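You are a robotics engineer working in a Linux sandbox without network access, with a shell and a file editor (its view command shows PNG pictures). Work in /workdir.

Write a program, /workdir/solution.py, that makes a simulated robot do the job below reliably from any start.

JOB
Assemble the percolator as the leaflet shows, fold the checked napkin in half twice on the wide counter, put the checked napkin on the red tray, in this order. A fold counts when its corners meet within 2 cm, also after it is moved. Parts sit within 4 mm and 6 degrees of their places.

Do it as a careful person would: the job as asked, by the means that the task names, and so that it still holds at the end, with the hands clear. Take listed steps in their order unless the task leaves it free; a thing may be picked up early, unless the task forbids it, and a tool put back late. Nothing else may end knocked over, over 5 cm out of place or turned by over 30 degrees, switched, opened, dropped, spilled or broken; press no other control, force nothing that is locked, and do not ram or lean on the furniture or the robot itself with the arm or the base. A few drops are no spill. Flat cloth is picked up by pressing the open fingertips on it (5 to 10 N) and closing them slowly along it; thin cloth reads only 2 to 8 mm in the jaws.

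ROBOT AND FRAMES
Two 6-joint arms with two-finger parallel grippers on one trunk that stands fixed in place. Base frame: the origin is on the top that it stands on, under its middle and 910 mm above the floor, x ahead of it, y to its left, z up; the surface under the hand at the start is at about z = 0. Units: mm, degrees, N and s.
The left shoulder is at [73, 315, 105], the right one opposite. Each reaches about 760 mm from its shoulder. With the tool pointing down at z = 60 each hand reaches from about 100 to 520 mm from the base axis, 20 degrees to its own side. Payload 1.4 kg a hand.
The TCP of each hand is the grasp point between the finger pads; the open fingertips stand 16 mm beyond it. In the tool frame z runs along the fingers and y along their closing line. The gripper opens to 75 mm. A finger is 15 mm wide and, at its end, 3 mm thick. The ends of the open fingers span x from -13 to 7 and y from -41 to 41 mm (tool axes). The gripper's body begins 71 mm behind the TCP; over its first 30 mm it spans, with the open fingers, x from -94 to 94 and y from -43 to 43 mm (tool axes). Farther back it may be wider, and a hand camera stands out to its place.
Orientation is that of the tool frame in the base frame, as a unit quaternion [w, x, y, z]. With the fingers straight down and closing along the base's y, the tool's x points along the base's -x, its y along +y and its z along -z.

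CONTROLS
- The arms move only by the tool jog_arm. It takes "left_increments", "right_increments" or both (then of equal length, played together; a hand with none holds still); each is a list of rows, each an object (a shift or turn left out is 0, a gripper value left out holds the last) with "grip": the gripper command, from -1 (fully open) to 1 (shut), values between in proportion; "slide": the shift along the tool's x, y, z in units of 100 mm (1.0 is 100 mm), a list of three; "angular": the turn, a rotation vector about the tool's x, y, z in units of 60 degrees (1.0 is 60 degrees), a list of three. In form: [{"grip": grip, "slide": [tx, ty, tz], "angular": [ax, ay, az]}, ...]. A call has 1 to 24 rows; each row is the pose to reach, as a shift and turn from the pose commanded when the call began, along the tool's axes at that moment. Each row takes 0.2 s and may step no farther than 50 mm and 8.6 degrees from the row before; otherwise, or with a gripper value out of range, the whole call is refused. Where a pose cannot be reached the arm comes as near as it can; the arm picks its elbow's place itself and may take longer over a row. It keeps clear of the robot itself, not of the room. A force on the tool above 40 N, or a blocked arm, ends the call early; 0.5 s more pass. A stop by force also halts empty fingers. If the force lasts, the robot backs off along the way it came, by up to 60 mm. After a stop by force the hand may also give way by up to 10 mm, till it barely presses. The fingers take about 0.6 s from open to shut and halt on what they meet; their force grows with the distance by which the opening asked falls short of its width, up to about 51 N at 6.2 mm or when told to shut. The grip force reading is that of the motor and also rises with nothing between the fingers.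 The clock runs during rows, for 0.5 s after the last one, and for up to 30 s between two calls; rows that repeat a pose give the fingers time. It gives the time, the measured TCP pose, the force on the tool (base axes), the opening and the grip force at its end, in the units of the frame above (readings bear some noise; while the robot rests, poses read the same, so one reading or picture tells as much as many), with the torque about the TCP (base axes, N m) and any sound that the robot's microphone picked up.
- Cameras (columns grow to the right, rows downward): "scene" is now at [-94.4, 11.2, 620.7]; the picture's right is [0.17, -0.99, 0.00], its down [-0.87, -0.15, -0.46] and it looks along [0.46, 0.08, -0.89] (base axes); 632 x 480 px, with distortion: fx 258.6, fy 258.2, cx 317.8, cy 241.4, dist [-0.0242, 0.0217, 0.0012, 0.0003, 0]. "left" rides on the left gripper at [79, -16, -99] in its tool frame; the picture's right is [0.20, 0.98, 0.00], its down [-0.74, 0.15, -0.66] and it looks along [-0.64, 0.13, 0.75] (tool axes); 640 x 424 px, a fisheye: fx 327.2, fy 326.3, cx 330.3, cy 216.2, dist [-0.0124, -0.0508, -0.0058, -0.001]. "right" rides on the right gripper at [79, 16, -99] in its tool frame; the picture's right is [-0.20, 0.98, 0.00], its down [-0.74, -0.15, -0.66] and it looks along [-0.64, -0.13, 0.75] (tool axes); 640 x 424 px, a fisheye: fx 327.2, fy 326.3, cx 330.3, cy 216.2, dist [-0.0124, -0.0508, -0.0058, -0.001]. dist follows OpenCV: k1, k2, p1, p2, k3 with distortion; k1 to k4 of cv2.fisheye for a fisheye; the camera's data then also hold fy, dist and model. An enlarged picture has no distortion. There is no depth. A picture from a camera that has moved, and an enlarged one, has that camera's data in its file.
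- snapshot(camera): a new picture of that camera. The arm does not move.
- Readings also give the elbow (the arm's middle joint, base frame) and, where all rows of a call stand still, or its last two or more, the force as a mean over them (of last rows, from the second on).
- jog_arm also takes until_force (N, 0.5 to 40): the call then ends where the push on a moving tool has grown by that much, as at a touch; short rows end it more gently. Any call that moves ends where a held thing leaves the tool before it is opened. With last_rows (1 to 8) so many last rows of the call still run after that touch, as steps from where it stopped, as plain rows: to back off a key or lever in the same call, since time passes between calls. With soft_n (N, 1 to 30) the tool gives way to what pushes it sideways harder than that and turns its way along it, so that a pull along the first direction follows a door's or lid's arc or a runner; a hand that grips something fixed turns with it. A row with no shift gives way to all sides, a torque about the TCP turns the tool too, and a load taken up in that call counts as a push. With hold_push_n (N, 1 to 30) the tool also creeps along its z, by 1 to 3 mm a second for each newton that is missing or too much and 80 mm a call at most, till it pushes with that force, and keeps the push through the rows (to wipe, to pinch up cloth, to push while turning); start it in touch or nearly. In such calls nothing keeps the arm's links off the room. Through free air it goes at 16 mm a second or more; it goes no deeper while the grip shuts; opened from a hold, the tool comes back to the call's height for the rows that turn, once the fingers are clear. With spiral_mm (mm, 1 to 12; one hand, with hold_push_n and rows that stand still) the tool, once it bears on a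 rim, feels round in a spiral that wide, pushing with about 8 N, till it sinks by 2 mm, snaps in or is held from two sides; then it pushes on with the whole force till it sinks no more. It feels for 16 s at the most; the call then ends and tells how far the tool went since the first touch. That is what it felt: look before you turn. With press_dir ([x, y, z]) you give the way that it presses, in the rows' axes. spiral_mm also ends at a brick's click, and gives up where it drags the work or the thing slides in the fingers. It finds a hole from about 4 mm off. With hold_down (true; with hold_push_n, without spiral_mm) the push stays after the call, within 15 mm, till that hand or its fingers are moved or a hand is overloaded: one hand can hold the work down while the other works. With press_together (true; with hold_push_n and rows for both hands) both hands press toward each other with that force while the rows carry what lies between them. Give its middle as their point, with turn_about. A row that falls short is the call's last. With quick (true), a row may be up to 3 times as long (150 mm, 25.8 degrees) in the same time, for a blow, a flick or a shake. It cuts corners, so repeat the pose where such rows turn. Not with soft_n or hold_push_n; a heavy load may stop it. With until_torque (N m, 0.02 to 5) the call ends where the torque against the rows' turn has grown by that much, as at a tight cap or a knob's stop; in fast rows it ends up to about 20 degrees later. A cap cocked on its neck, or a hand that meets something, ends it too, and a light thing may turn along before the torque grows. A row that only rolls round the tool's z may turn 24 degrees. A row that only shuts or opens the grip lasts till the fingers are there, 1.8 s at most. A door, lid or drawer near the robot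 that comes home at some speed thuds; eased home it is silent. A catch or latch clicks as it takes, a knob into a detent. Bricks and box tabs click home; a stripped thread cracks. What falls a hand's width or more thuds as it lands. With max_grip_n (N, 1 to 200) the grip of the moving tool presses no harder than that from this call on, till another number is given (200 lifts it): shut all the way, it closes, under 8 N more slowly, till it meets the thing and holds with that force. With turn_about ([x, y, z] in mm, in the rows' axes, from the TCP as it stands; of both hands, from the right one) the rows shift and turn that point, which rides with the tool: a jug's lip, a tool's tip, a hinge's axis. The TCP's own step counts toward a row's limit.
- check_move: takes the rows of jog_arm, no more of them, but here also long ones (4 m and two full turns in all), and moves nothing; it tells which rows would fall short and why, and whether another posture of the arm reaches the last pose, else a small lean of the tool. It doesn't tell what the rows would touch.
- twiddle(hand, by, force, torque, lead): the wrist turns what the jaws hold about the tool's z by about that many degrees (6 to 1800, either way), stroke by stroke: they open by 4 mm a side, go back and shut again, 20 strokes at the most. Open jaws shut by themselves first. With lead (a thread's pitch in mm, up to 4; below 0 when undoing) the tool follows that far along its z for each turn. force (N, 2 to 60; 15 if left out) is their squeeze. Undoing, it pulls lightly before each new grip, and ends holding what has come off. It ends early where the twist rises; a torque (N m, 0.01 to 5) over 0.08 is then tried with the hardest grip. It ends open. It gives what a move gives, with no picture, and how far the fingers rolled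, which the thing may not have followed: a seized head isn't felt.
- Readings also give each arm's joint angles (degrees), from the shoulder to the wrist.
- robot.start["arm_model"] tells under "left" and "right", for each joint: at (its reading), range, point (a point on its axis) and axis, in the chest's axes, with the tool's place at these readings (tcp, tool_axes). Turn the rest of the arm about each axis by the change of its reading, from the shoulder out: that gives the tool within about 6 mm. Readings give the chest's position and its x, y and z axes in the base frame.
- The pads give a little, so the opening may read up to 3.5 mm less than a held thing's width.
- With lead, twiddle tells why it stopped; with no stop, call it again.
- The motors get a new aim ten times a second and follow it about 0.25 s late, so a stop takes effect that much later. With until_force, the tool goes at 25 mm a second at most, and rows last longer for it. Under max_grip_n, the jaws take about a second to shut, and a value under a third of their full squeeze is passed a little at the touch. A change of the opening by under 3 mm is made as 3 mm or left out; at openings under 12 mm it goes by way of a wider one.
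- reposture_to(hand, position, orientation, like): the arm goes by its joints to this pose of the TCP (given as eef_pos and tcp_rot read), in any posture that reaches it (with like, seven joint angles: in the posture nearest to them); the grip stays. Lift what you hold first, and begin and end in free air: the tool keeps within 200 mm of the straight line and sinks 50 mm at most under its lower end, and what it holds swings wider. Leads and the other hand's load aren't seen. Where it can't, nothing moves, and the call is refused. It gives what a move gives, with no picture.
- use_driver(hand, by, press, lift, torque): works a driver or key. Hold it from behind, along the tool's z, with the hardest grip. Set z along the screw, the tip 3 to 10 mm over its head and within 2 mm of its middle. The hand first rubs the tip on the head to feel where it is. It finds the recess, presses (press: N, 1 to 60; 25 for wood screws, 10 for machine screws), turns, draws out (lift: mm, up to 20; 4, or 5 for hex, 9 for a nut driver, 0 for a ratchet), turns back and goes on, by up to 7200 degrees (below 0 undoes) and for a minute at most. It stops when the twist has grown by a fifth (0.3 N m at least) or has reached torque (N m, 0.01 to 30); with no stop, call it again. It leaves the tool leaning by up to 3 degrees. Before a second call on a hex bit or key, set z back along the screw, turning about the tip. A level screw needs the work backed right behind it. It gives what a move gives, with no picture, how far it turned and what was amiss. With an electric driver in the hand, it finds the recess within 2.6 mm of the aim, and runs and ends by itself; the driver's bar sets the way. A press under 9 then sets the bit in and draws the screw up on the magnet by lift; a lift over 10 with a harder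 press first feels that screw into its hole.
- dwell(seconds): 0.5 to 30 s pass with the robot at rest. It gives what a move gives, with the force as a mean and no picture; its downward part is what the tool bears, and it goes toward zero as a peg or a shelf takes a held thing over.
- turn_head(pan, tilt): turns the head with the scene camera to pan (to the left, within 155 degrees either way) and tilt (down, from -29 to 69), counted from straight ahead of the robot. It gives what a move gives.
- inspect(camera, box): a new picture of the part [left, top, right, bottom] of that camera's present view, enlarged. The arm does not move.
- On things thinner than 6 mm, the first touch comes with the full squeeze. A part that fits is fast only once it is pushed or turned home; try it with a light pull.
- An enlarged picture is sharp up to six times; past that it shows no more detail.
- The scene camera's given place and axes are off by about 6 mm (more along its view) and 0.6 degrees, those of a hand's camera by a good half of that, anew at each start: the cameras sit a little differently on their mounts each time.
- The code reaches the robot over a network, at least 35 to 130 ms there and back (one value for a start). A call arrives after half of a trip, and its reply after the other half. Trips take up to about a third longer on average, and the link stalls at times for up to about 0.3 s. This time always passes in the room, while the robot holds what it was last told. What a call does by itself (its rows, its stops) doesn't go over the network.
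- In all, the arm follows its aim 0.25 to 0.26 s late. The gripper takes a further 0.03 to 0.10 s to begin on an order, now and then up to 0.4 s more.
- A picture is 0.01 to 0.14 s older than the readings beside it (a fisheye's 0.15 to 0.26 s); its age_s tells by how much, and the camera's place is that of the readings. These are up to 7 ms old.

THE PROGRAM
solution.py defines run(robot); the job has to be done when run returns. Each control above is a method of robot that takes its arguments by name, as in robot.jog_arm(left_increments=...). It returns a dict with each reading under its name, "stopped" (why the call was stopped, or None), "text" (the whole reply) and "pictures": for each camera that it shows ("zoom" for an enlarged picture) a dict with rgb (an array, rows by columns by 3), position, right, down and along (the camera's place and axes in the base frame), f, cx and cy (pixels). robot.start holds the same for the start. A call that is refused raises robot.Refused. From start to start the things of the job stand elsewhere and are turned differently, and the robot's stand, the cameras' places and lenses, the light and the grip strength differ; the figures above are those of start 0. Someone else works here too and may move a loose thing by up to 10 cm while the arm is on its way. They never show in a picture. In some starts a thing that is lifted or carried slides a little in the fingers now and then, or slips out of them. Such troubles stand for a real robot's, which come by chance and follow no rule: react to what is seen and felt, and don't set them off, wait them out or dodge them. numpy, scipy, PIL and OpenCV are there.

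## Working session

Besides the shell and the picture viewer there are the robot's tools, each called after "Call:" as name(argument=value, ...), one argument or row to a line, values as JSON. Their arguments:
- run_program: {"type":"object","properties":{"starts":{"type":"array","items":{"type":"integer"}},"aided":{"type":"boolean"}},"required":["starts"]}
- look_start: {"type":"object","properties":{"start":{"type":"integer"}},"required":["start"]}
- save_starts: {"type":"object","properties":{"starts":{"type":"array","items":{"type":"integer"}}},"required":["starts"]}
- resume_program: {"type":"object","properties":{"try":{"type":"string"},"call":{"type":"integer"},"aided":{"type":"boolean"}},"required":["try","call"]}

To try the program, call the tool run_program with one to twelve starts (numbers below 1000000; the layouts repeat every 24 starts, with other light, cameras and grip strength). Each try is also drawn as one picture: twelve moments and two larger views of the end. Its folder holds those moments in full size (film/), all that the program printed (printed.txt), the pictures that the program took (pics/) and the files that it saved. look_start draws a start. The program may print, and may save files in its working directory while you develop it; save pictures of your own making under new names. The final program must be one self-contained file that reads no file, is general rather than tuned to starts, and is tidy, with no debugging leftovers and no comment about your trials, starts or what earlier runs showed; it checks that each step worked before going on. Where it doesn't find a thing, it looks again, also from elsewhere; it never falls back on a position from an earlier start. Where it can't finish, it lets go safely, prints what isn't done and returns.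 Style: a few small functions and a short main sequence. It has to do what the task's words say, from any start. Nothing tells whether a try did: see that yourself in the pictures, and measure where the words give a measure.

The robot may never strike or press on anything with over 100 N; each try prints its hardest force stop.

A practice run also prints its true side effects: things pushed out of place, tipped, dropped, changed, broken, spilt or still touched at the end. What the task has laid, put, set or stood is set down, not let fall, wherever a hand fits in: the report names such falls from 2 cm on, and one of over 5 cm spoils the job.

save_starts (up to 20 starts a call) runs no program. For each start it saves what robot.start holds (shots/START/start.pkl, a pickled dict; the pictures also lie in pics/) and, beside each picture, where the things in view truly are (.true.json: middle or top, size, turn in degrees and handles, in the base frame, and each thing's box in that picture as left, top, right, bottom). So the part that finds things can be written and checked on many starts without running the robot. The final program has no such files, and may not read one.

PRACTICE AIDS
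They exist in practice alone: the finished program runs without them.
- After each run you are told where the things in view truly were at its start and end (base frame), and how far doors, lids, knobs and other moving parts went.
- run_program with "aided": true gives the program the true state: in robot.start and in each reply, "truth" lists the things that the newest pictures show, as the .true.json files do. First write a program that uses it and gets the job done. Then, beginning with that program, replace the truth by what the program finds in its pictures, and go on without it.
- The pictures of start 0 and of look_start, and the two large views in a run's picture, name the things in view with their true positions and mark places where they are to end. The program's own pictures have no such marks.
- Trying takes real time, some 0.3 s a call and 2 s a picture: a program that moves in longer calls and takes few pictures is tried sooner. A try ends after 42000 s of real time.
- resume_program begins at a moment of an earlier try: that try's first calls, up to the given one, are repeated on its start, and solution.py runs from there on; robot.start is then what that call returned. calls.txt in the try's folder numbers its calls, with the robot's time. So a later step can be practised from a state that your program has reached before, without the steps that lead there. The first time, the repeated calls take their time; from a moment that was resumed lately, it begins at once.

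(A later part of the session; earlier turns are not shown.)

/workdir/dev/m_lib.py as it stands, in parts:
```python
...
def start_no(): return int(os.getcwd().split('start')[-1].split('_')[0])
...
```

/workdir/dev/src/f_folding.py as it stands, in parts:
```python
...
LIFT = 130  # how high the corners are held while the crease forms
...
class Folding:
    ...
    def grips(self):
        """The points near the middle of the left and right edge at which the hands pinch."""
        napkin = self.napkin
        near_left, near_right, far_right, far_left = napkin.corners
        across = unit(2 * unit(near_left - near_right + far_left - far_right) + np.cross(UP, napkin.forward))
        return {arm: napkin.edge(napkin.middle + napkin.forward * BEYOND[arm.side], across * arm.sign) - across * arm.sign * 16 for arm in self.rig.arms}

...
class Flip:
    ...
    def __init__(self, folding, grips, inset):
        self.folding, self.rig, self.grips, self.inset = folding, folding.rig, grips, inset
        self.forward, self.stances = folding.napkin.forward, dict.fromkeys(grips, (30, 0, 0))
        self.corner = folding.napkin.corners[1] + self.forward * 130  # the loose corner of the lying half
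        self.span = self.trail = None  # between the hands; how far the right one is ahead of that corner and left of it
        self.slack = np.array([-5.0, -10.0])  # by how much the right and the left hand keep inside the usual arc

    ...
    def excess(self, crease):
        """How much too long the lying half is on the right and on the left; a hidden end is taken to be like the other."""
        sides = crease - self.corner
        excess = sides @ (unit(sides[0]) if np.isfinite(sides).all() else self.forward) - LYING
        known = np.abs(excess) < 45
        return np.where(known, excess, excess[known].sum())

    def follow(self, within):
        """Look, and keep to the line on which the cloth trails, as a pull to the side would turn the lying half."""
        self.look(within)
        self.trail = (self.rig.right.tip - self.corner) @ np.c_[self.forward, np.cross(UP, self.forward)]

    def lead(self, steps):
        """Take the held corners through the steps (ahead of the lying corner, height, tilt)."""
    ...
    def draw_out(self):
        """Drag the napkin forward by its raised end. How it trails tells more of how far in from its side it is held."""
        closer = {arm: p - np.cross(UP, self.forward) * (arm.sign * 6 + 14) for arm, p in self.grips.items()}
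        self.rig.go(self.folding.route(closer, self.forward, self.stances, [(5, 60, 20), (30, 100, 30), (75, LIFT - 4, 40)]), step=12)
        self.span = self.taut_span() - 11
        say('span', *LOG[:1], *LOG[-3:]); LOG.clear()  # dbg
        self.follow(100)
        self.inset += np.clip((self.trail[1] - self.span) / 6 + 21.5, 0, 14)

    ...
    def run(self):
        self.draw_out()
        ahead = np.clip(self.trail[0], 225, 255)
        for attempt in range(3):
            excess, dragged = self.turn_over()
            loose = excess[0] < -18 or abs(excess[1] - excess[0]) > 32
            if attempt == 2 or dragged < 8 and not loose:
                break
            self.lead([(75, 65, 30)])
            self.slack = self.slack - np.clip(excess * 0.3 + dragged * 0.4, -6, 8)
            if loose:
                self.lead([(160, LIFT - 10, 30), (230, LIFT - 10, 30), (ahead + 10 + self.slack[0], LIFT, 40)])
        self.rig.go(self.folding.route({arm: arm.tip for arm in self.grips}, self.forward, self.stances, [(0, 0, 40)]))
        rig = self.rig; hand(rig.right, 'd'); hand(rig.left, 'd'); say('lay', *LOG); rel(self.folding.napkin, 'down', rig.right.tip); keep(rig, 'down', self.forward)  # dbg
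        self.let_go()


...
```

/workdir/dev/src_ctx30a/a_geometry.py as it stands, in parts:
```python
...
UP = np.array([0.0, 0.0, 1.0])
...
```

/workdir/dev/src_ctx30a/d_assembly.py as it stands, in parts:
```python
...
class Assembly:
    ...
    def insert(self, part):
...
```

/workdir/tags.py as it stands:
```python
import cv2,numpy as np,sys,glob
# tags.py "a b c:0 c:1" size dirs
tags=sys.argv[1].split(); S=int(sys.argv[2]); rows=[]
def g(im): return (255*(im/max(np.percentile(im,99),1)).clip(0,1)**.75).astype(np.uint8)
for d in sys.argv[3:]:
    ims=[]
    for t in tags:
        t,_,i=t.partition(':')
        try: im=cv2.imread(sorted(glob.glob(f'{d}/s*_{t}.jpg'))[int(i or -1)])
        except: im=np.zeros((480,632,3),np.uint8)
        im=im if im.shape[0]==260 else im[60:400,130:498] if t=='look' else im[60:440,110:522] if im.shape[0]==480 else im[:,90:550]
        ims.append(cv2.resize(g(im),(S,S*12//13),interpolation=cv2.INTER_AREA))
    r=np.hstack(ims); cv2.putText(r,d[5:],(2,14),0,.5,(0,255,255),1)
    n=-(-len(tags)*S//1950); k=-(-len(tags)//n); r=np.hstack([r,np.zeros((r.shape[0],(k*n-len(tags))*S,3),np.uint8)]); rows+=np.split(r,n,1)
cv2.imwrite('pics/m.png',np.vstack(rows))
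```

Call:
resume_program(
  try="177_start182",
  call=216,
  aided=true,
)

```text
start 182: the program ran to its end; ended at 387 s after 52 calls; force stops 0; side effects: none; picture: runs/182_start182/film.png
truly, at the start (base frame, mm): percolator middle [438.0, 12.0, 58.0], turned 94.0 degrees; pump stem middle [498.0, 330.0, 56.0], turned 14.0 degrees; coil spring middle [449.0, 260.0, 12.0], turned 14.0 degrees; coffee strainer middle [374.0, 305.0, 22.0], turned 14.0 degrees; spreader disc middle [406.0, 177.0, 10.0], turned 14.0 degrees; percolator lid middle [524.0, 215.0, 24.0], turned 14.0 degrees; checked napkin middle [421.0, -301.0, 0.0], its own corners [[258.0, -111.0, 1.0], [235.0, -453.0, 1.0], [575.0, -483.0, 1.0], [599.0, -141.0, 1.0]], 100% lying open; wide counter top [400.0, -30.0, 0.0], turned -90.0 degrees; red tray top [454.0, 257.0, 4.0], turned 14.0 degrees; red tray middle [454.0, 257.0, 6.0], turned 14.0 degrees; microwave door middle [481.0, -593.0, 144.0], turned to 0.0 degrees (shut 0.0, open 100.0); microwave time dial middle [236.0, -568.0, 149.0], turned to 0.0 degrees (shut 0.0, open 330.0); microwave stop button middle [258.0, -577.0, 47.0], slid to -0.0 (shut 0.0, open 2.0); microwave start button middle [214.0, -577.0, 47.0], slid to -0.0 (shut 0.0, open 2.0); splint basket middle [630.0, 580.0, 43.0], turned -180.0 degrees; percolator leaflet middle [737.0, -13.0, 133.0], turned -90.0 degrees
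truly, at the end (base frame, mm): percolator middle [438.0, 12.0, 58.0], turned 94.0 degrees; pump stem middle [498.0, 330.0, 56.0], turned 14.0 degrees; coil spring middle [449.0, 260.0, 12.0], turned 14.0 degrees; coffee strainer middle [374.0, 305.0, 22.0], turned 14.0 degrees; spreader disc middle [406.0, 177.0, 10.0], turned 14.0 degrees; percolator lid middle [524.0, 215.0, 24.0], turned 14.0 degrees; checked napkin middle [334.0, -269.0, 4.0], its own corners [[260.0, -339.0, 7.0], [250.0, -347.0, 1.0], [244.0, -341.0, 2.0], [260.0, -339.0, 12.0]], 27% lying open; wide counter top [400.0, -30.0, 0.0], turned -90.0 degrees; red tray top [454.0, 257.0, 4.0], turned 14.0 degrees; microwave time dial middle [236.0, -568.0, 149.0], turned to 0.0 degrees (shut 0.0, open 330.0); microwave door middle [481.0, -593.0, 144.0], turned to 0.0 degrees (shut 0.0, open 100.0); red tray middle [454.0, 257.0, 6.0], turned 14.0 degrees; microwave stop button middle [258.0, -577.0, 47.0], slid to -0.0 (shut 0.0, open 2.0); microwave start button middle [214.0, -577.0, 47.0], slid to -0.0 (shut 0.0, open 2.0)
truly, parts that move: microwave door turns from 0 (shut) to 100 (open) degrees: 0 at the start, 0 to 0 on the way, 0 at the end; microwave time dial turns from 0 (shut) to 330 (open) degrees: 0 at the start, 0 to 0 on the way, 0 at the end; microwave stop button slides from 0 (shut) to 2 (open) mm: -0 at the start, -0 to -0 on the way, -0 at the end; microwave start button slides from 0 (shut) to 2 (open) mm: -0 at the start, -0 to -0 on the way, -0 at the end; toaster cancel button slides from 0 (shut) to 2 (open) mm: -0 at the start, -0 to -0 on the way, -0 at the end; toaster browning dial turns from 0 (shut) to 250 (open) degrees: 100 at the start, 100 to 100 on the way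, 100 at the end; toaster lever slides from 0 (shut) to 76 (open) mm: -0 at the start, -0 to -0 on the way, -0 at the end
```

Call:
resume_program(
  try="177_start184",
  call=190,
  aided=true,
)

```text
start 184: the program ran to its end; ended at 337 s after 51 calls; force stops 0; side effects: none; picture: runs/183_start184/film.png
truly, at the start (base frame, mm): percolator middle [419.0, 35.0, 58.0], turned -173.0 degrees; pump stem middle [414.0, 209.0, 56.0], turned -82.0 degrees; coil spring middle [350.0, 265.0, 12.0], turned -82.0 degrees; coffee strainer middle [403.0, 335.0, 22.0], turned -82.0 degrees; spreader disc middle [272.0, 317.0, 10.0], turned -82.0 degrees; percolator lid middle [296.0, 195.0, 24.0], turned -82.0 degrees; checked napkin middle [323.0, -234.0, 0.0], its own corners [[143.0, -59.0, 1.0], [152.0, -402.0, 1.0], [494.0, -401.0, 1.0], [485.0, -58.0, 1.0]], 100% lying open; wide counter top [350.0, -30.0, 0.0], turned -90.0 degrees; red tray top [346.0, 261.0, 4.0], turned -82.0 degrees; red tray middle [346.0, 261.0, 6.0], turned -82.0 degrees; microwave door middle [431.0, -593.0, 144.0], turned to 0.0 degrees (shut 0.0, open 100.0); percolator leaflet middle [646.0, 113.0, 133.0], turned -83.0 degrees; microwave time dial middle [186.0, -568.0, 149.0], turned to 0.0 degrees (shut 0.0, open 330.0); microwave stop button middle [208.0, -577.0, 47.0], slid to -0.0 (shut 0.0, open 2.0); splint basket middle [580.0, 580.0, 43.0], turned -180.0 degrees; microwave start button middle [164.0, -577.0, 47.0], slid to -0.0 (shut 0.0, open 2.0)
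truly, at the end (base frame, mm): percolator middle [419.0, 35.0, 58.0], turned -173.0 degrees; pump stem middle [414.0, 209.0, 56.0], turned -82.0 degrees; coil spring middle [350.0, 265.0, 12.0], turned -82.0 degrees; coffee strainer middle [403.0, 335.0, 22.0], turned -82.0 degrees; spreader disc middle [272.0, 317.0, 10.0], turned -82.0 degrees; percolator lid middle [296.0, 195.0, 24.0], turned -82.0 degrees; checked napkin middle [323.0, -272.0, 4.0], its own corners [[252.0, -343.0, 7.0], [238.0, -348.0, 1.0], [235.0, -346.0, 1.0], [238.0, -344.0, 3.0]], 28% lying open; wide counter top [350.0, -30.0, 0.0], turned -90.0 degrees; red tray top [346.0, 261.0, 4.0], turned -82.0 degrees; microwave time dial middle [186.0, -568.0, 149.0], turned to 0.0 degrees (shut 0.0, open 330.0); microwave door middle [431.0, -593.0, 144.0], turned to 0.0 degrees (shut 0.0, open 100.0); red tray middle [346.0, 261.0, 6.0], turned -82.0 degrees; microwave stop button middle [208.0, -577.0, 47.0], slid to -0.0 (shut 0.0, open 2.0)
truly, parts that move: microwave door turns from 0 (shut) to 100 (open) degrees: 0 at the start, 0 to 0 on the way, 0 at the end; microwave time dial turns from 0 (shut) to 330 (open) degrees: 0 at the start, 0 to 0 on the way, 0 at the end; microwave stop button slides from 0 (shut) to 2 (open) mm: -0 at the start, -0 to -0 on the way, -0 at the end; microwave start button slides from 0 (shut) to 2 (open) mm: -0 at the start, -0 to -0 on the way, -0 at the end; back bar stool seat turns from -90 (shut) to 90 (open) degrees: 0 at the start, 0 to 0 on the way, 0 at the end; microwave turntable turns from 0 (shut) to 90 (open) degrees: 0 at the start, 0 to 0 on the way, 0 at the end; toaster cancel button slides from 0 (shut) to 2 (open) mm: -0 at the start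, -0 to -0 on the way, -0 at the end; toaster browning dial turns from 0 (shut) to 250 (open) degrees: 100 at the start, 100 to 100 on the way, 100 at the end
```

```bash
cd /workdir; cat runs/182_start182/out.txt runs/183_start184/out.txt | cut -c1-220; python3 tags.py "L:0 L:1 R:0 L:2 R:1 z" 230 runs/182_start182 runs/183_start184
```

```text
resumed with stored state
span 98 111 114 114+1.5
lay +1@274:233,29 +1@274:158,16 +5@256:35,9=-1,6 +2@265:149,24 +2@252:31,12=-3,7 +3@259:152,22 +3@244:31,12=-5,6
down [[200,-1,24],[199,-1,22],[223,-18,0],[230,-14,0]] [195 0 16] # 42
p [-32,9,24] [-34,8,22] [-6,-6] N [0,0]
p [-16,2,5] [-16,2,10] [-6,-6] N [0,0]
look [ 328. -265.] -7 [171. 164.] gaps 14 17 5 9 17 19 [[6,3],[-3,-6],[-9,-1],[6,3]] z 25 # 51
resumed with stored state
span 104 129 130 131+1.3
lay +1@265:248,43 +3@269:157,21 +3@252:37,13=3,9 +3@258:152,20 +3@241:36,14=5,10 +2@246:153,23 +2@232:33,16=3,11
down [[214,-20,19],[218,-24,28],[238,-37,0],[241,-35,1]] [209 -20 14] # 41
p [-28,15,18] [-24,11,27] [-3,-2] N [0,0]
p [-17,3,6] [-3,2,2] [-3,-2] N [0,0]
look [ 322. -272.] -5 [175. 164.] gaps 16 18 15 4 4 4 [[11,3],[-3,-3],[-6,-1],[-3,1]] z 25 # 50
```

View /workdir/pics/m.png

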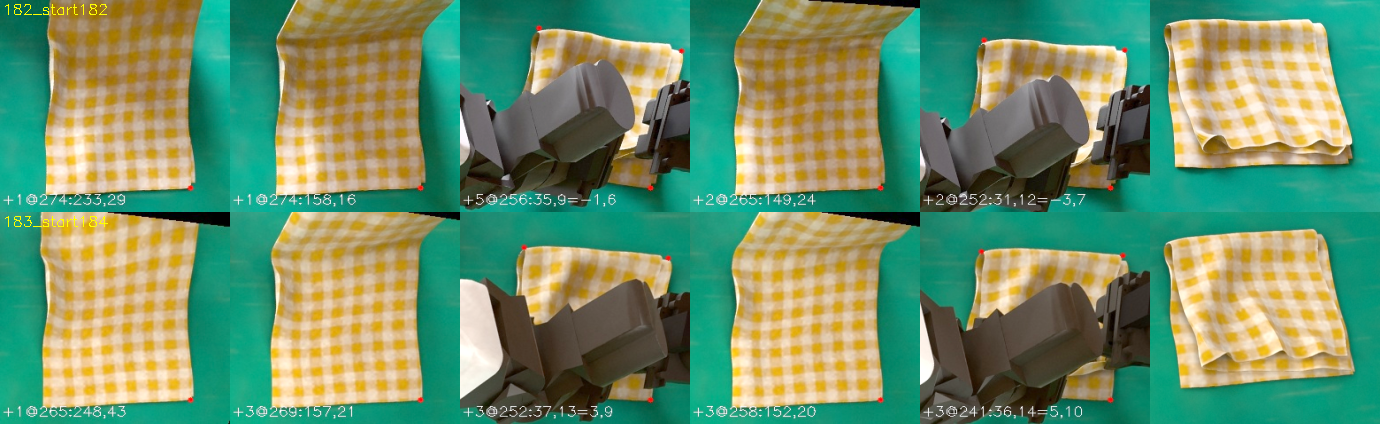

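```bash
cd /workdir; ls dev/*.py | grep -v m_ | tr '\n' ' '; ls sim* dev/sim* dev/model* 2>/dev/null | head -30; nproc
```

```text
dev/asm.py dev/base.py dev/build.py dev/calls.py dev/cam.py dev/dims.py dev/ed.py dev/errs.py dev/f_hem.py dev/final_172.py dev/fing.py dev/handview.py dev/kin.py dev/lanes.py dev/layouts.py dev/lib.py dev/off.py dev/ov.py dev/parts.py dev/play.py dev/pnp.py dev/pnp2.py dev/reg.py dev/rig.py dev/rings.py dev/rooms.py dev/t1.py dev/t10.py dev/t11.py dev/t12.py dev/t2.py dev/t3.py dev/t4.py dev/t5.py dev/t6.py dev/t7.py dev/t8.py dev/t9.py dev/tune.py dev/tune2.py dev/variant.py dev/sim:
MUJOCO_LOG.TXT
cl.py
fl.py
r.pkl
strip12.pkl
strip16.pkl
strip20.pkl
strip8.pkl
t0.py
t1.py
t2.py
t3.py
t4.py
2
```

```bash
cd /workdir && cat > lk.py <<'E'
import sys,glob,cv2,numpy as np; sys.argv=['x','176,177,180']; sys.path.insert(0,'.')
from reg6 import R
R=sorted(R,key=lambda r:r['e1']-r['dN']); R=R[:12]+R[-12:]; T=[]
for r in R:
    d='runs/'+r['n'].replace(':','_start'); fs=sorted(glob.glob(d+'/s*_L.jpg'))[:2]
    im=np.hstack([cv2.imread(f)[:235,30:100] for f in fs]); im=cv2.resize(im,None,fx=1.3,fy=1.3)
    im=np.vstack([im,np.zeros((34,im.shape[1],3),np.uint8)])
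    cv2.putText(im,'%s e%d d%d'%(r['n'][4:],r['e1'],r['dN']),(2,318),0,.45,(255,255,255)); cv2.putText(im,'sk%d sp%d l%d a%d'%(r['sk'],r['span'],r['l2'],r['a0']),(2,334),0,.45,(255,255,255)); T.append(im)
cv2.imwrite('pics/m.png',np.vstack([np.hstack(T[i:i+8]) for i in (0,8,16)]))
E
python3 lk.py
```

```text
(no output)
```

View /workdir/pics/m.png

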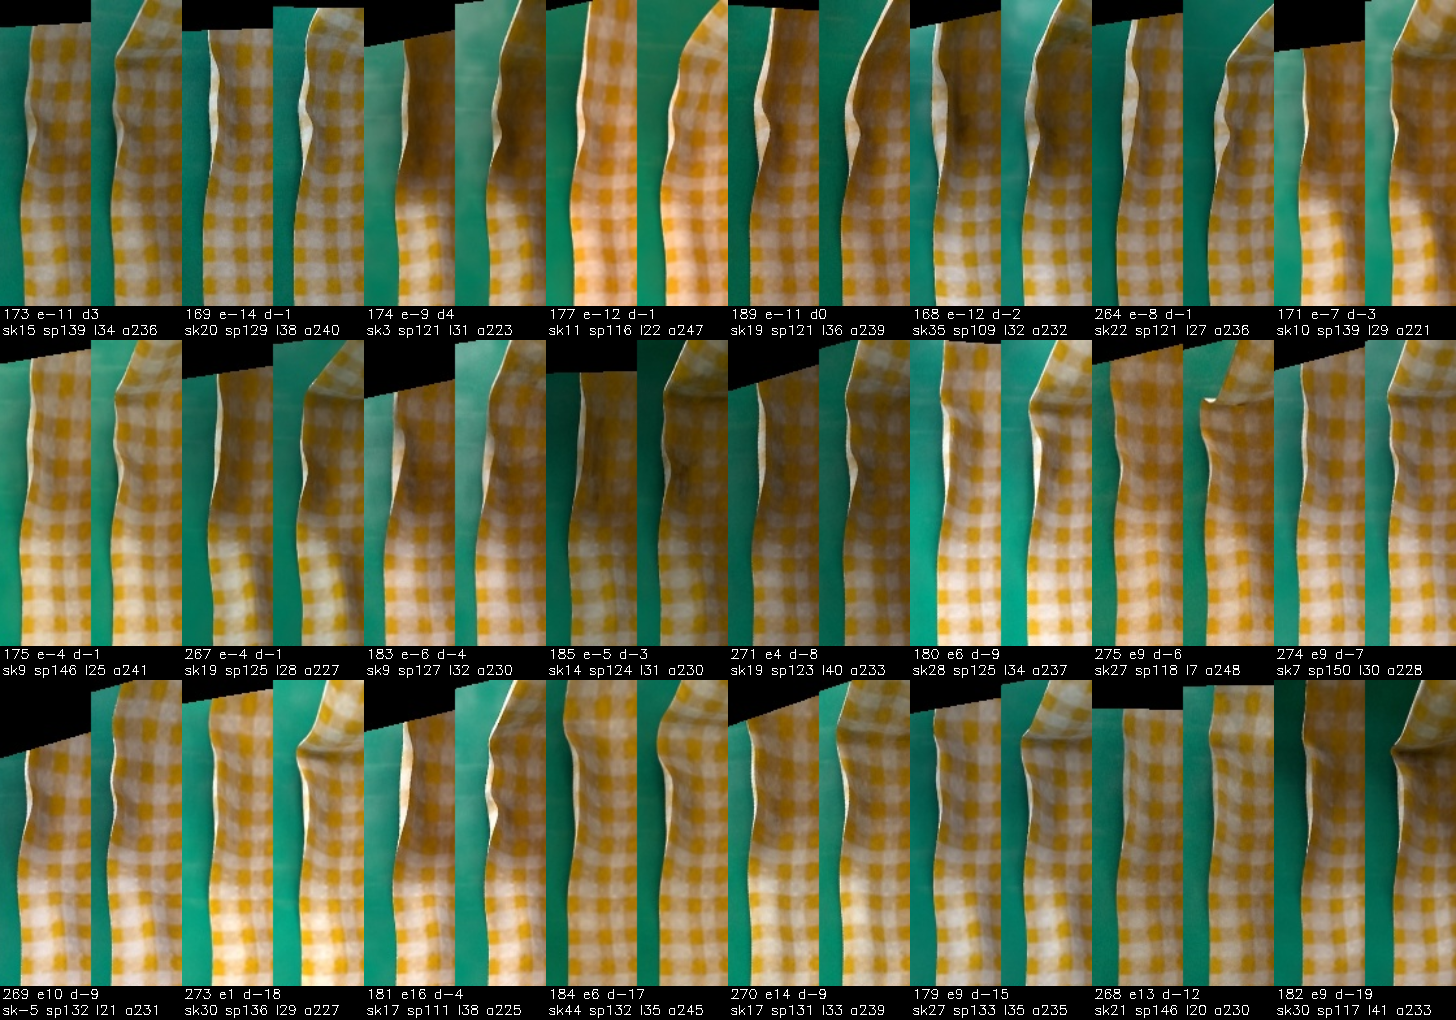

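```bash
cd /workdir && python3 - <<'E'
import sys; sys.path.insert(0,'dev'); from ed import sub
sub('f_folding.py','np.array([-5.0, -10.0])','np.array([-5.0, -3.0])',
'''        closer = {arm: p - np.cross(UP, self.forward) * (arm.sign * 6 + 14) for arm, p in self.grips.items()}
''','''        closer = {arm: p - np.cross(UP, self.forward) * (arm.sign * 6 + 14) for arm, p in self.grips.items()}
        closer[self.rig.left] += self.forward * 10 + UP * 8  # the folded edge would kink too far out if it sagged
        closer[self.rig.left] += (self.forward * 8 + UP * 6) * (start_no() % 2)  # dbg
''',
'''            loose = excess[0] < -18 or abs(excess[1] - excess[0]) > 32
            if attempt == 2 or dragged < 8 and not loose:
                break
            self.lead([(75, 65, 30)])
            self.slack = self.slack - np.clip(excess * 0.3 + dragged * 0.4, -6, 8)
            if loose:
                self.lead([(160, LIFT - 10, 30), (230, LIFT - 10, 30), (ahead + 10 + self.slack[0], LIFT, 40)])
''','''            if attempt == 2 or dragged < 10 + 3 * attempt and max(-excess[0], abs(excess[1] - excess[0]) / 2) < 18:
                break
            self.lead([(75, 65, 30), (160, LIFT - 10, 30)])
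            self.slack = self.slack - np.clip(excess * 0.3 + dragged * 0.4, -6, 8)
            self.lead([(230, LIFT - 10, 30), (ahead + 10 + self.slack[0], LIFT, 40)])
            self.follow(70)
''')
E
python3 dev/build.py dev/m_k40.py
```

```text
1852 lines
```

Call:
run_program(
  starts=[192,193,194,195,196,197,198,199,200,201,202,203],
  aided=true,
)

```text
start 192: the program ran to its end; ended at 341 s after 256 calls; force stops 0; side effects: none; picture: runs/184_start192/film.png
truly, at the start (base frame, mm): percolator middle [365.0, 108.0, 58.0], turned 176.0 degrees; pump stem middle [224.0, 380.0, 56.0], turned 122.0 degrees; coil spring middle [305.0, 354.0, 12.0], turned 122.0 degrees; coffee strainer middle [285.0, 269.0, 22.0], turned 122.0 degrees; spreader disc middle [397.0, 338.0, 10.0], turned 122.0 degrees; percolator lid middle [326.0, 440.0, 24.0], turned 122.0 degrees; checked napkin middle [422.0, -206.0, 0.0], its own corners [[238.0, -36.0, 1.0], [255.0, -379.0, 1.0], [597.0, -368.0, 1.0], [579.0, -26.0, 1.0]], 100% lying open; wide counter top [400.0, 70.0, 0.0], turned -90.0 degrees; red tray top [307.0, 360.0, 4.0], turned 122.0 degrees; red tray middle [307.0, 360.0, 6.0], turned 122.0 degrees; microwave door middle [481.0, -493.0, 144.0], turned to 0.0 degrees (shut 0.0, open 100.0); microwave time dial middle [236.0, -468.0, 149.0], turned to 0.0 degrees (shut 0.0, open 330.0); microwave stop button middle [258.0, -477.0, 47.0], slid to -0.0 (shut 0.0, open 2.0); microwave start button middle [214.0, -477.0, 47.0], slid to -0.0 (shut 0.0, open 2.0); orange t-shirt middle [195.0, 794.0, 2.0], its own corners (two of the hem, then the upper outer ends) [[362.0, 1025.0, 2.0], [29.0, 1025.0, 2.0], [-57.0, 679.0, 3.0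], [447.0, 679.0, 3.0]], the middle of its top edge [195.0, 591.0, 2.0], 100% lying open; microwave turntable middle [472.0, -663.0, 49.0], turned to 0.0 degrees (shut 0.0, open 90.0)
truly, at the end (base frame, mm): percolator middle [365.0, 108.0, 58.0], turned 176.0 degrees; pump stem middle [224.0, 380.0, 56.0], turned 122.0 degrees; coil spring middle [305.0, 354.0, 12.0], turned 122.0 degrees; coffee strainer middle [285.0, 269.0, 22.0], turned 122.0 degrees; spreader disc middle [397.0, 338.0, 10.0], turned 122.0 degrees; percolator lid middle [326.0, 440.0, 24.0], turned 122.0 degrees; checked napkin middle [328.0, -188.0, 6.0], its own corners [[241.0, -251.0, 4.0], [245.0, -255.0, 1.0], [238.0, -252.0, 1.0], [241.0, -252.0, 14.0]], 27% lying open; wide counter top [400.0, 70.0, 0.0], turned -90.0 degrees; red tray top [307.0, 360.0, 4.0], turned 122.0 degrees; microwave time dial middle [236.0, -468.0, 149.0], turned to 0.0 degrees (shut 0.0, open 330.0); microwave door middle [481.0, -493.0, 144.0], turned to 0.0 degrees (shut 0.0, open 100.0); microwave stop button middle [258.0, -477.0, 47.0], slid to -0.0 (shut 0.0, open 2.0); microwave start button middle [214.0, -477.0, 47.0], slid to -0.0 (shut 0.0, open 2.0); red tray middle [307.0, 360.0, 6.0], turned 122.0 degrees; glass dish middle [425.0, -678.0, 296.0], turned 180.0 degrees
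truly, parts that move: microwave door turns from 0 (shut) to 100 (open) degrees: 0 at the start, 0 to 0 on the way, 0 at the end; microwave time dial turns from 0 (shut) to 330 (open) degrees: 0 at the start, 0 to 0 on the way, 0 at the end; microwave stop button slides from 0 (shut) to 2 (open) mm: -0 at the start, -0 to -0 on the way, -0 at the end; microwave start button slides from 0 (shut) to 2 (open) mm: -0 at the start, -0 to -0 on the way, -0 at the end; microwave turntable turns from 0 (shut) to 90 (open) degrees: 0 at the start, 0 to 0 on the way, 0 at the end; toaster cancel button slides from 0 (shut) to 2 (open) mm: -0 at the start, -0 to -0 on the way, -0 at the end; toaster browning dial turns from 0 (shut) to 250 (open) degrees: 100 at the start, 100 to 100 on the way, 100 at the end

start 193: the program ran to its end; ended at 302 s after 236 calls; force stops 0; side effects: none; picture: runs/184_start193/film.png
truly, at the start (base frame, mm): percolator middle [271.0, 50.0, 58.0], turned -2.0 degrees; pump stem middle [380.0, 369.0, 56.0], turned 3.0 degrees; coil spring middle [319.0, 310.0, 12.0], turned 3.0 degrees; coffee strainer middle [254.0, 368.0, 22.0], turned 3.0 degrees; spreader disc middle [261.0, 237.0, 10.0], turned 3.0 degrees; percolator lid middle [385.0, 251.0, 24.0], turned 3.0 degrees; checked napkin middle [390.0, -229.0, 0.0], its own corners [[187.0, -82.0, 1.0], [245.0, -421.0, 1.0], [583.0, -370.0, 1.0], [525.0, -31.0, 1.0]], 100% lying open; wide counter top [400.0, 20.0, 0.0], turned -90.0 degrees; red tray top [324.0, 306.0, 4.0], turned 3.0 degrees; red tray middle [324.0, 306.0, 6.0], turned 3.0 degrees; microwave door middle [481.0, -543.0, 144.0], turned to 0.0 degrees (shut 0.0, open 100.0); microwave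 time dial middle [236.0, -518.0, 149.0], turned to 0.0 degrees (shut 0.0, open 330.0); microwave stop button middle [258.0, -527.0, 47.0], slid to -0.0 (shut 0.0, open 2.0); microwave start button middle [214.0, -527.0, 47.0], slid to -0.0 (shut 0.0, open 2.0); percolator leaflet middle [699.0, 154.0, 133.0], turned -96.0 degrees; splint basket middle [630.0, 630.0, 43.0], turned -180.0 degrees
truly, at the end (base frame, mm): percolator middle [271.0, 50.0, 58.0], turned -2.0 degrees; pump stem middle [380.0, 369.0, 56.0], turned 3.0 degrees; coil spring middle [319.0, 310.0, 12.0], turned 3.0 degrees; coffee strainer middle [254.0, 368.0, 22.0], turned 3.0 degrees; spreader disc middle [261.0, 237.0, 10.0], turned 3.0 degrees; percolator lid middle [385.0, 251.0, 24.0], turned 3.0 degrees; checked napkin middle [371.0, -179.0, 4.0], its own corners [[299.0, -260.0, 13.0], [299.0, -256.0, 1.0], [290.0, -253.0, 1.0], [301.0, -251.0, 10.0]], 27% lying open; wide counter top [400.0, 20.0, 0.0], turned -90.0 degrees; red tray top [324.0, 306.0, 4.0], turned 3.0 degrees; microwave time dial middle [236.0, -518.0, 149.0], turned to 0.0 degrees (shut 0.0, open 330.0); microwave door middle [481.0, -543.0, 144.0], turned to 0.0 degrees (shut 0.0, open 100.0); red tray middle [324.0, 306.0, 6.0], turned 3.0 degrees; microwave stop button middle [258.0, -527.0, 47.0], slid to -0.0 (shut 0.0, open 2.0); microwave start button middle [214.0, -527.0, 47.0], slid to -0.0 (shut 0.0, open 2.0)
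truly, parts that move: microwave door turns from 0 (shut) to 100 (open) degrees: 0 at the start, 0 to 0 on the way, 0 at the end; microwave time dial turns from 0 (shut) to 330 (open) degrees: 0 at the start, 0 to 0 on the way, 0 at the end; microwave stop button slides from 0 (shut) to 2 (open) mm: -0 at the start, -0 to -0 on the way, -0 at the end; microwave start button slides from 0 (shut) to 2 (open) mm: -0 at the start, -0 to -0 on the way, -0 at the end; microwave turntable turns from 0 (shut) to 90 (open) degrees: 0 at the start, 0 to 0 on the way, 0 at the end; toaster cancel button slides from 0 (shut) to 2 (open) mm: -0 at the start, -0 to -0 on the way, -0 at the end; toaster browning dial turns from 0 (shut) to 250 (open) degrees: 100 at the start, 100 to 100 on the way, 100 at the end; toaster lever slides from 0 (shut) to 76 (open) mm: -0 at the start, -0 to -0 on the way, -0 at the end

start 194: the program ran to its end; ended at 294 s after 229 calls; force stops 0; side effects: none; picture: runs/184_start194/film.png
truly, at the start (base frame, mm): percolator middle [431.0, 58.0, 58.0], turned 157.0 degrees; pump stem middle [255.0, 235.0, 56.0], turned 179.0 degrees; coil spring middle [320.0, 289.0, 12.0], turned 179.0 degrees; coffee strainer middle [381.0, 226.0, 22.0], turned 179.0 degrees; spreader disc middle [383.0, 358.0, 10.0], turned 179.0 degrees; percolator lid middle [259.0, 353.0, 24.0], turned 179.0 degrees; checked napkin middle [412.0, -269.0, 0.0], its own corners [[240.0, -87.0, 1.0], [234.0, -430.0, 1.0], [575.0, -442.0, 1.0], [582.0, -100.0, 1.0]], 100% lying open; wide counter top [400.0, 20.0, 0.0], turned -90.0 degrees; red tray top [316.0, 294.0, 4.0], turned 179.0 degrees; red tray middle [316.0, 294.0, 6.0], turned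 179.0 degrees; microwave door middle [481.0, -543.0, 144.0], turned to 0.0 degrees (shut 0.0, open 100.0); microwave time dial middle [236.0, -518.0, 149.0], turned to 0.0 degrees (shut 0.0, open 330.0); microwave stop button middle [258.0, -527.0, 47.0], slid to -0.0 (shut 0.0, open 2.0); microwave start button middle [214.0, -527.0, 47.0], slid to -0.0 (shut 0.0, open 2.0); percolator leaflet middle [741.0, 104.0, 133.0], turned -89.0 degrees; splint basket middle [630.0, 630.0, 43.0], turned -180.0 degrees
truly, at the end (base frame, mm): percolator middle [337.0, 68.0, 58.0], turned 155.0 degrees; pump stem middle [255.0, 235.0, 56.0], turned 179.0 degrees; coil spring middle [320.0, 289.0, 12.0], turned 179.0 degrees; coffee strainer middle [381.0, 226.0, 22.0], turned 179.0 degrees; spreader disc middle [383.0, 358.0, 10.0], turned 179.0 degrees; percolator lid middle [259.0, 353.0, 24.0], turned 179.0 degrees; checked napkin middle [354.0, -180.0, 4.0], its own corners [[289.0, -266.0, 2.0], [281.0, -260.0, 1.0], [276.0, -260.0, 1.0], [274.0, -265.0, 2.0]], 27% lying open; wide counter top [400.0, 20.0, 0.0], turned -90.0 degrees; red tray top [316.0, 294.0, 4.0], turned 179.0 degrees; microwave time dial middle [236.0, -518.0, 149.0], turned to 0.0 degrees (shut 0.0, open 330.0); microwave door middle [481.0, -543.0, 144.0], turned to 0.0 degrees (shut 0.0, open 100.0); red tray middle [316.0, 294.0, 6.0], turned 179.0 degrees; microwave stop button middle [258.0, -527.0, 47.0], slid to -0.0 (shut 0.0, open 2.0); microwave start button middle [214.0, -527.0, 47.0], slid to -0.0 (shut 0.0, open 2.0)
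truly, parts that move: microwave door turns from 0 (shut) to 100 (open) degrees: 0 at the start, 0 to 0 on the way, 0 at the end; microwave time dial turns from 0 (shut) to 330 (open) degrees: 0 at the start, 0 to 0 on the way, 0 at the end; microwave stop button slides from 0 (shut) to 2 (open) mm: -0 at the start, -0 to -0 on the way, -0 at the end; microwave start button slides from 0 (shut) to 2 (open) mm: -0 at the start, -0 to -0 on the way, -0 at the end; microwave turntable turns from 0 (shut) to 90 (open) degrees: 0 at the start, 0 to 0 on the way, 0 at the end; toaster cancel button slides from 0 (shut) to 2 (open) mm: -0 at the start, -0 to -0 on the way, -0 at the end; toaster browning dial turns from 0 (shut) to 250 (open) degrees: 100 at the start, 100 to 100 on the way, 100 at the end; toaster lever slides from 0 (shut) to 76 (open) mm: -0 at the start, -0 to -0 on the way, -0 at the end

start 195: the program ran to its end; ended at 281 s after 214 calls; force stops 0; side effects: none; picture: runs/184_start195/film.png
truly, at the start (base frame, mm): percolator middle [441.0, 120.0, 58.0], turned -131.0 degrees; pump stem middle [281.0, 349.0, 56.0], turned -178.0 degrees; coil spring middle [343.0, 408.0, 12.0], turned -178.0 degrees; coffee strainer middle [407.0, 349.0, 22.0], turned -178.0 degrees; spreader disc middle [402.0, 480.0, 10.0], turned -178.0 degrees; percolator lid middle [278.0, 467.0, 24.0], turned -178.0 degrees; checked napkin middle [392.0, -166.0, 0.0], its own corners [[164.0, -63.0, 1.0], [288.0, -384.0, 1.0], [609.0, -266.0, 1.0], [486.0, 54.0, 1.0]], 100% lying open; wide counter top [400.0, 70.0, 0.0], turned -90.0 degrees; red tray top [339.0, 412.0, 4.0], turned -178.0 degrees; red tray middle [339.0, 412.0, 6.0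], turned -178.0 degrees; microwave door middle [481.0, -493.0, 144.0], turned to 0.0 degrees (shut 0.0, open 100.0); microwave time dial middle [236.0, -468.0, 149.0], turned to 0.0 degrees (shut 0.0, open 330.0); microwave stop button middle [258.0, -477.0, 47.0], slid to -0.0 (shut 0.0, open 2.0); microwave start button middle [214.0, -477.0, 47.0], slid to -0.0 (shut 0.0, open 2.0); orange t-shirt middle [195.0, 794.0, 2.0], its own corners (two of the hem, then the upper outer ends) [[362.0, 1025.0, 2.0], [29.0, 1025.0, 2.0], [-57.0, 679.0, 3.0], [447.0, 679.0, 3.0]], the middle of its top edge [195.0, 591.0, 2.0], 100% lying open; microwave turntable middle [472.0, -663.0, 49.0], turned to 0.0 degrees (shut 0.0, open 90.0)
truly, at the end (base frame, mm): percolator middle [441.0, 120.0, 58.0], turned -131.0 degrees; pump stem middle [281.0, 349.0, 56.0], turned -178.0 degrees; coffee strainer middle [407.0, 349.0, 22.0], turned -178.0 degrees; spreader disc middle [402.0, 480.0, 10.0], turned -178.0 degrees; percolator lid middle [278.0, 467.0, 24.0], turned -178.0 degrees; checked napkin middle [375.0, -86.0, 7.0], its own corners [[367.0, -175.0, 12.0], [295.0, -162.0, 1.0], [287.0, -153.0, 1.0], [288.0, -146.0, 10.0]], 27% lying open; wide counter top [400.0, 70.0, 0.0], turned -90.0 degrees; red tray top [339.0, 412.0, 4.0], turned -178.0 degrees; microwave time dial middle [236.0, -468.0, 149.0], turned to 0.0 degrees (shut 0.0, open 330.0); microwave door middle [481.0, -493.0, 144.0], turned to 0.0 degrees (shut 0.0, open 100.0); microwave stop button middle [258.0, -477.0, 47.0], slid to -0.0 (shut 0.0, open 2.0); microwave start button middle [214.0, -477.0, 47.0], slid to -0.0 (shut 0.0, open 2.0); glass dish middle [425.0, -678.0, 296.0], turned 180.0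 degrees; red tray middle [339.0, 412.0, 6.0], turned -178.0 degrees
truly, parts that move: microwave door turns from 0 (shut) to 100 (open) degrees: 0 at the start, 0 to 0 on the way, 0 at the end; microwave time dial turns from 0 (shut) to 330 (open) degrees: 0 at the start, 0 to 0 on the way, 0 at the end; microwave stop button slides from 0 (shut) to 2 (open) mm: -0 at the start, -0 to -0 on the way, -0 at the end; microwave start button slides from 0 (shut) to 2 (open) mm: -0 at the start, -0 to -0 on the way, -0 at the end; microwave turntable turns from 0 (shut) to 90 (open) degrees: 0 at the start, 0 to 0 on the way, 0 at the end; toaster cancel button slides from 0 (shut) to 2 (open) mm: -0 at the start, -0 to -0 on the way, -0 at the end; toaster browning dial turns from 0 (shut) to 250 (open) degrees: 100 at the start, 100 to 100 on the way, 100 at the end; toaster lever slides from 0 (shut) to 76 (open) mm: -0 at the start, -0 to -0 on the way, -0 at the end

start 196: the program ran to its end; ended at 258 s after 198 calls; force stops 0; side effects: none; picture: runs/184_start196/film.png
truly, at the start (base frame, mm): percolator middle [410.0, 139.0, 58.0], turned -155.0 degrees; pump stem middle [406.0, 322.0, 56.0], turned -88.0 degrees; coil spring middle [348.0, 385.0, 12.0], turned -88.0 degrees; coffee strainer middle [408.0, 449.0, 22.0], turned -88.0 degrees; spreader disc middle [276.0, 445.0, 10.0], turned -88.0 degrees; percolator lid middle [288.0, 321.0, 24.0], turned -88.0 degrees; checked napkin middle [375.0, -202.0, 0.0], its own corners [[186.0, -38.0, 1.0], [214.0, -380.0, 1.0], [555.0, -359.0, 1.0], [527.0, -17.0, 1.0]], 100% lying open; wide counter top [400.0, 20.0, 0.0], turned -90.0 degrees; red tray top [344.0, 381.0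, 4.0], turned -88.0 degrees; red tray middle [344.0, 381.0, 6.0], turned -88.0 degrees; microwave door middle [481.0, -543.0, 144.0], turned to 0.0 degrees (shut 0.0, open 100.0); orange t-shirt middle [195.0, 744.0, 2.0], its own corners (two of the hem, then the upper outer ends) [[362.0, 975.0, 2.0], [29.0, 975.0, 2.0], [-57.0, 629.0, 3.0], [447.0, 629.0, 3.0]], the middle of its top edge [195.0, 541.0, 2.0], 100% lying open; microwave time dial middle [236.0, -518.0, 149.0], turned to 0.0 degrees (shut 0.0, open 330.0); microwave stop button middle [258.0, -527.0, 47.0], slid to -0.0 (shut 0.0, open 2.0); microwave start button middle [214.0, -527.0, 47.0], slid to -0.0 (shut 0.0, open 2.0); microwave turntable middle [472.0, -713.0, 49.0], turned to 0.0 degrees (shut 0.0, open 90.0)
truly, at the end (base frame, mm): percolator middle [410.0, 139.0, 58.0], turned -155.0 degrees; pump stem middle [406.0, 322.0, 56.0], turned -88.0 degrees; coil spring middle [348.0, 385.0, 12.0], turned -88.0 degrees; coffee strainer middle [408.0, 449.0, 22.0], turned -88.0 degrees; spreader disc middle [276.0, 445.0, 10.0], turned -88.0 degrees; percolator lid middle [288.0, 321.0, 24.0], turned -88.0 degrees; checked napkin middle [333.0, -155.0, 5.0], its own corners [[264.0, -238.0, 4.0], [274.0, -242.0, 1.0], [271.0, -245.0, 2.0], [265.0, -238.0, 12.0]], 27% lying open; wide counter top [400.0, 20.0, 0.0], turned -90.0 degrees; red tray top [344.0, 381.0, 4.0], turned -88.0 degrees; microwave time dial middle [236.0, -518.0, 149.0], turned to 0.0 degrees (shut 0.0, open 330.0); microwave door middle [481.0, -543.0, 144.0], turned to 0.0 degrees (shut 0.0, open 100.0); red tray middle [344.0, 381.0, 6.0], turned -88.0 degrees; microwave stop button middle [258.0, -527.0, 47.0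], slid to -0.0 (shut 0.0, open 2.0); microwave start button middle [214.0, -527.0, 47.0], slid to -0.0 (shut 0.0, open 2.0); glass dish middle [425.0, -728.0, 296.0], turned 180.0 degrees
truly, parts that move: microwave door turns from 0 (shut) to 100 (open) degrees: 0 at the start, 0 to 0 on the way, 0 at the end; microwave time dial turns from 0 (shut) to 330 (open) degrees: 0 at the start, 0 to 0 on the way, 0 at the end; microwave stop button slides from 0 (shut) to 2 (open) mm: -0 at the start, -0 to -0 on the way, -0 at the end; microwave start button slides from 0 (shut) to 2 (open) mm: -0 at the start, -0 to -0 on the way, -0 at the end; microwave turntable turns from 0 (shut) to 90 (open) degrees: 0 at the start, 0 to 0 on the way, 0 at the end; toaster cancel button slides from 0 (shut) to 2 (open) mm: -0 at the start, -0 to -0 on the way, -0 at the end; toaster browning dial turns from 0 (shut) to 250 (open) degrees: 100 at the start, 100 to 100 on the way, 100 at the end

start 197: the program ran to its end; ended at 310 s after 244 calls; force stops 0; side effects: none; picture: runs/184_start197/film.png
truly, at the start (base frame, mm): percolator middle [386.0, 98.0, 58.0], turned -168.0 degrees; pump stem middle [278.0, 461.0, 56.0], turned 86.0 degrees; coil spring middle [329.0, 393.0, 12.0], turned 86.0 degrees; coffee strainer middle [263.0, 336.0, 22.0], turned 86.0 degrees; spreader disc middle [394.0, 326.0, 10.0], turned 86.0 degrees; percolator lid middle [395.0, 450.0, 24.0], turned 86.0 degrees; checked napkin middle [353.0, -197.0, 0.0], its own corners [[136.0, -73.0, 1.0], [228.0, -403.0, 1.0], [560.0, -318.0, 1.0], [468.0, 12.0, 1.0]], 100% lying open; wide counter top [400.0, 70.0, 0.0], turned -90.0 degrees; red tray top [333.0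, 397.0, 4.0], turned 86.0 degrees; red tray middle [333.0, 397.0, 6.0], turned 86.0 degrees; microwave door middle [481.0, -493.0, 144.0], turned to 0.0 degrees (shut 0.0, open 100.0); microwave time dial middle [236.0, -468.0, 149.0], turned to 0.0 degrees (shut 0.0, open 330.0); microwave stop button middle [258.0, -477.0, 47.0], slid to -0.0 (shut 0.0, open 2.0); orange t-shirt middle [195.0, 794.0, 2.0], its own corners (two of the hem, then the upper outer ends) [[362.0, 1025.0, 2.0], [29.0, 1025.0, 2.0], [-57.0, 679.0, 3.0], [447.0, 679.0, 3.0]], the middle of its top edge [195.0, 591.0, 2.0], 100% lying open; microwave start button middle [214.0, -477.0, 47.0], slid to -0.0 (shut 0.0, open 2.0); microwave turntable middle [472.0, -663.0, 49.0], turned to 0.0 degrees (shut 0.0, open 90.0)
truly, at the end (base frame, mm): percolator middle [386.0, 98.0, 58.0], turned -168.0 degrees; pump stem middle [278.0, 461.0, 56.0], turned 86.0 degrees; coil spring middle [329.0, 393.0, 12.0], turned 86.0 degrees; coffee strainer middle [263.0, 336.0, 22.0], turned 86.0 degrees; spreader disc middle [394.0, 326.0, 10.0], turned 86.0 degrees; percolator lid middle [395.0, 450.0, 24.0], turned 86.0 degrees; checked napkin middle [366.0, -159.0, 5.0], its own corners [[302.0, -245.0, 9.0], [309.0, -251.0, 1.0], [298.0, -244.0, 2.0], [308.0, -248.0, 11.0]], 27% lying open; red tray top [333.0, 397.0, 4.0], turned 86.0 degrees; microwave time dial middle [236.0, -468.0, 149.0], turned to 0.0 degrees (shut 0.0, open 330.0); microwave door middle [481.0, -493.0, 144.0], turned to 0.0 degrees (shut 0.0, open 100.0); microwave stop button middle [258.0, -477.0, 47.0], slid to -0.0 (shut 0.0, open 2.0); microwave start button middle [214.0, -477.0, 47.0], slid to -0.0 (shut 0.0, open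 2.0); red tray middle [333.0, 397.0, 6.0], turned 86.0 degrees; glass dish middle [425.0, -678.0, 296.0], turned 180.0 degrees
truly, parts that move: microwave door turns from 0 (shut) to 100 (open) degrees: 0 at the start, 0 to 0 on the way, 0 at the end; microwave time dial turns from 0 (shut) to 330 (open) degrees: 0 at the start, 0 to 0 on the way, 0 at the end; microwave stop button slides from 0 (shut) to 2 (open) mm: -0 at the start, -0 to -0 on the way, -0 at the end; microwave start button slides from 0 (shut) to 2 (open) mm: -0 at the start, -0 to -0 on the way, -0 at the end; microwave turntable turns from 0 (shut) to 90 (open) degrees: 0 at the start, 0 to 0 on the way, 0 at the end; toaster cancel button slides from 0 (shut) to 2 (open) mm: -0 at the start, -0 to -0 on the way, -0 at the end; toaster browning dial turns from 0 (shut) to 250 (open) degrees: 100 at the start, 100 to 100 on the way, 100 at the end

start 198: the program ran to its end; ended at 330 s after 264 calls; force stops 0; side effects: none; picture: runs/184_start198/film.png
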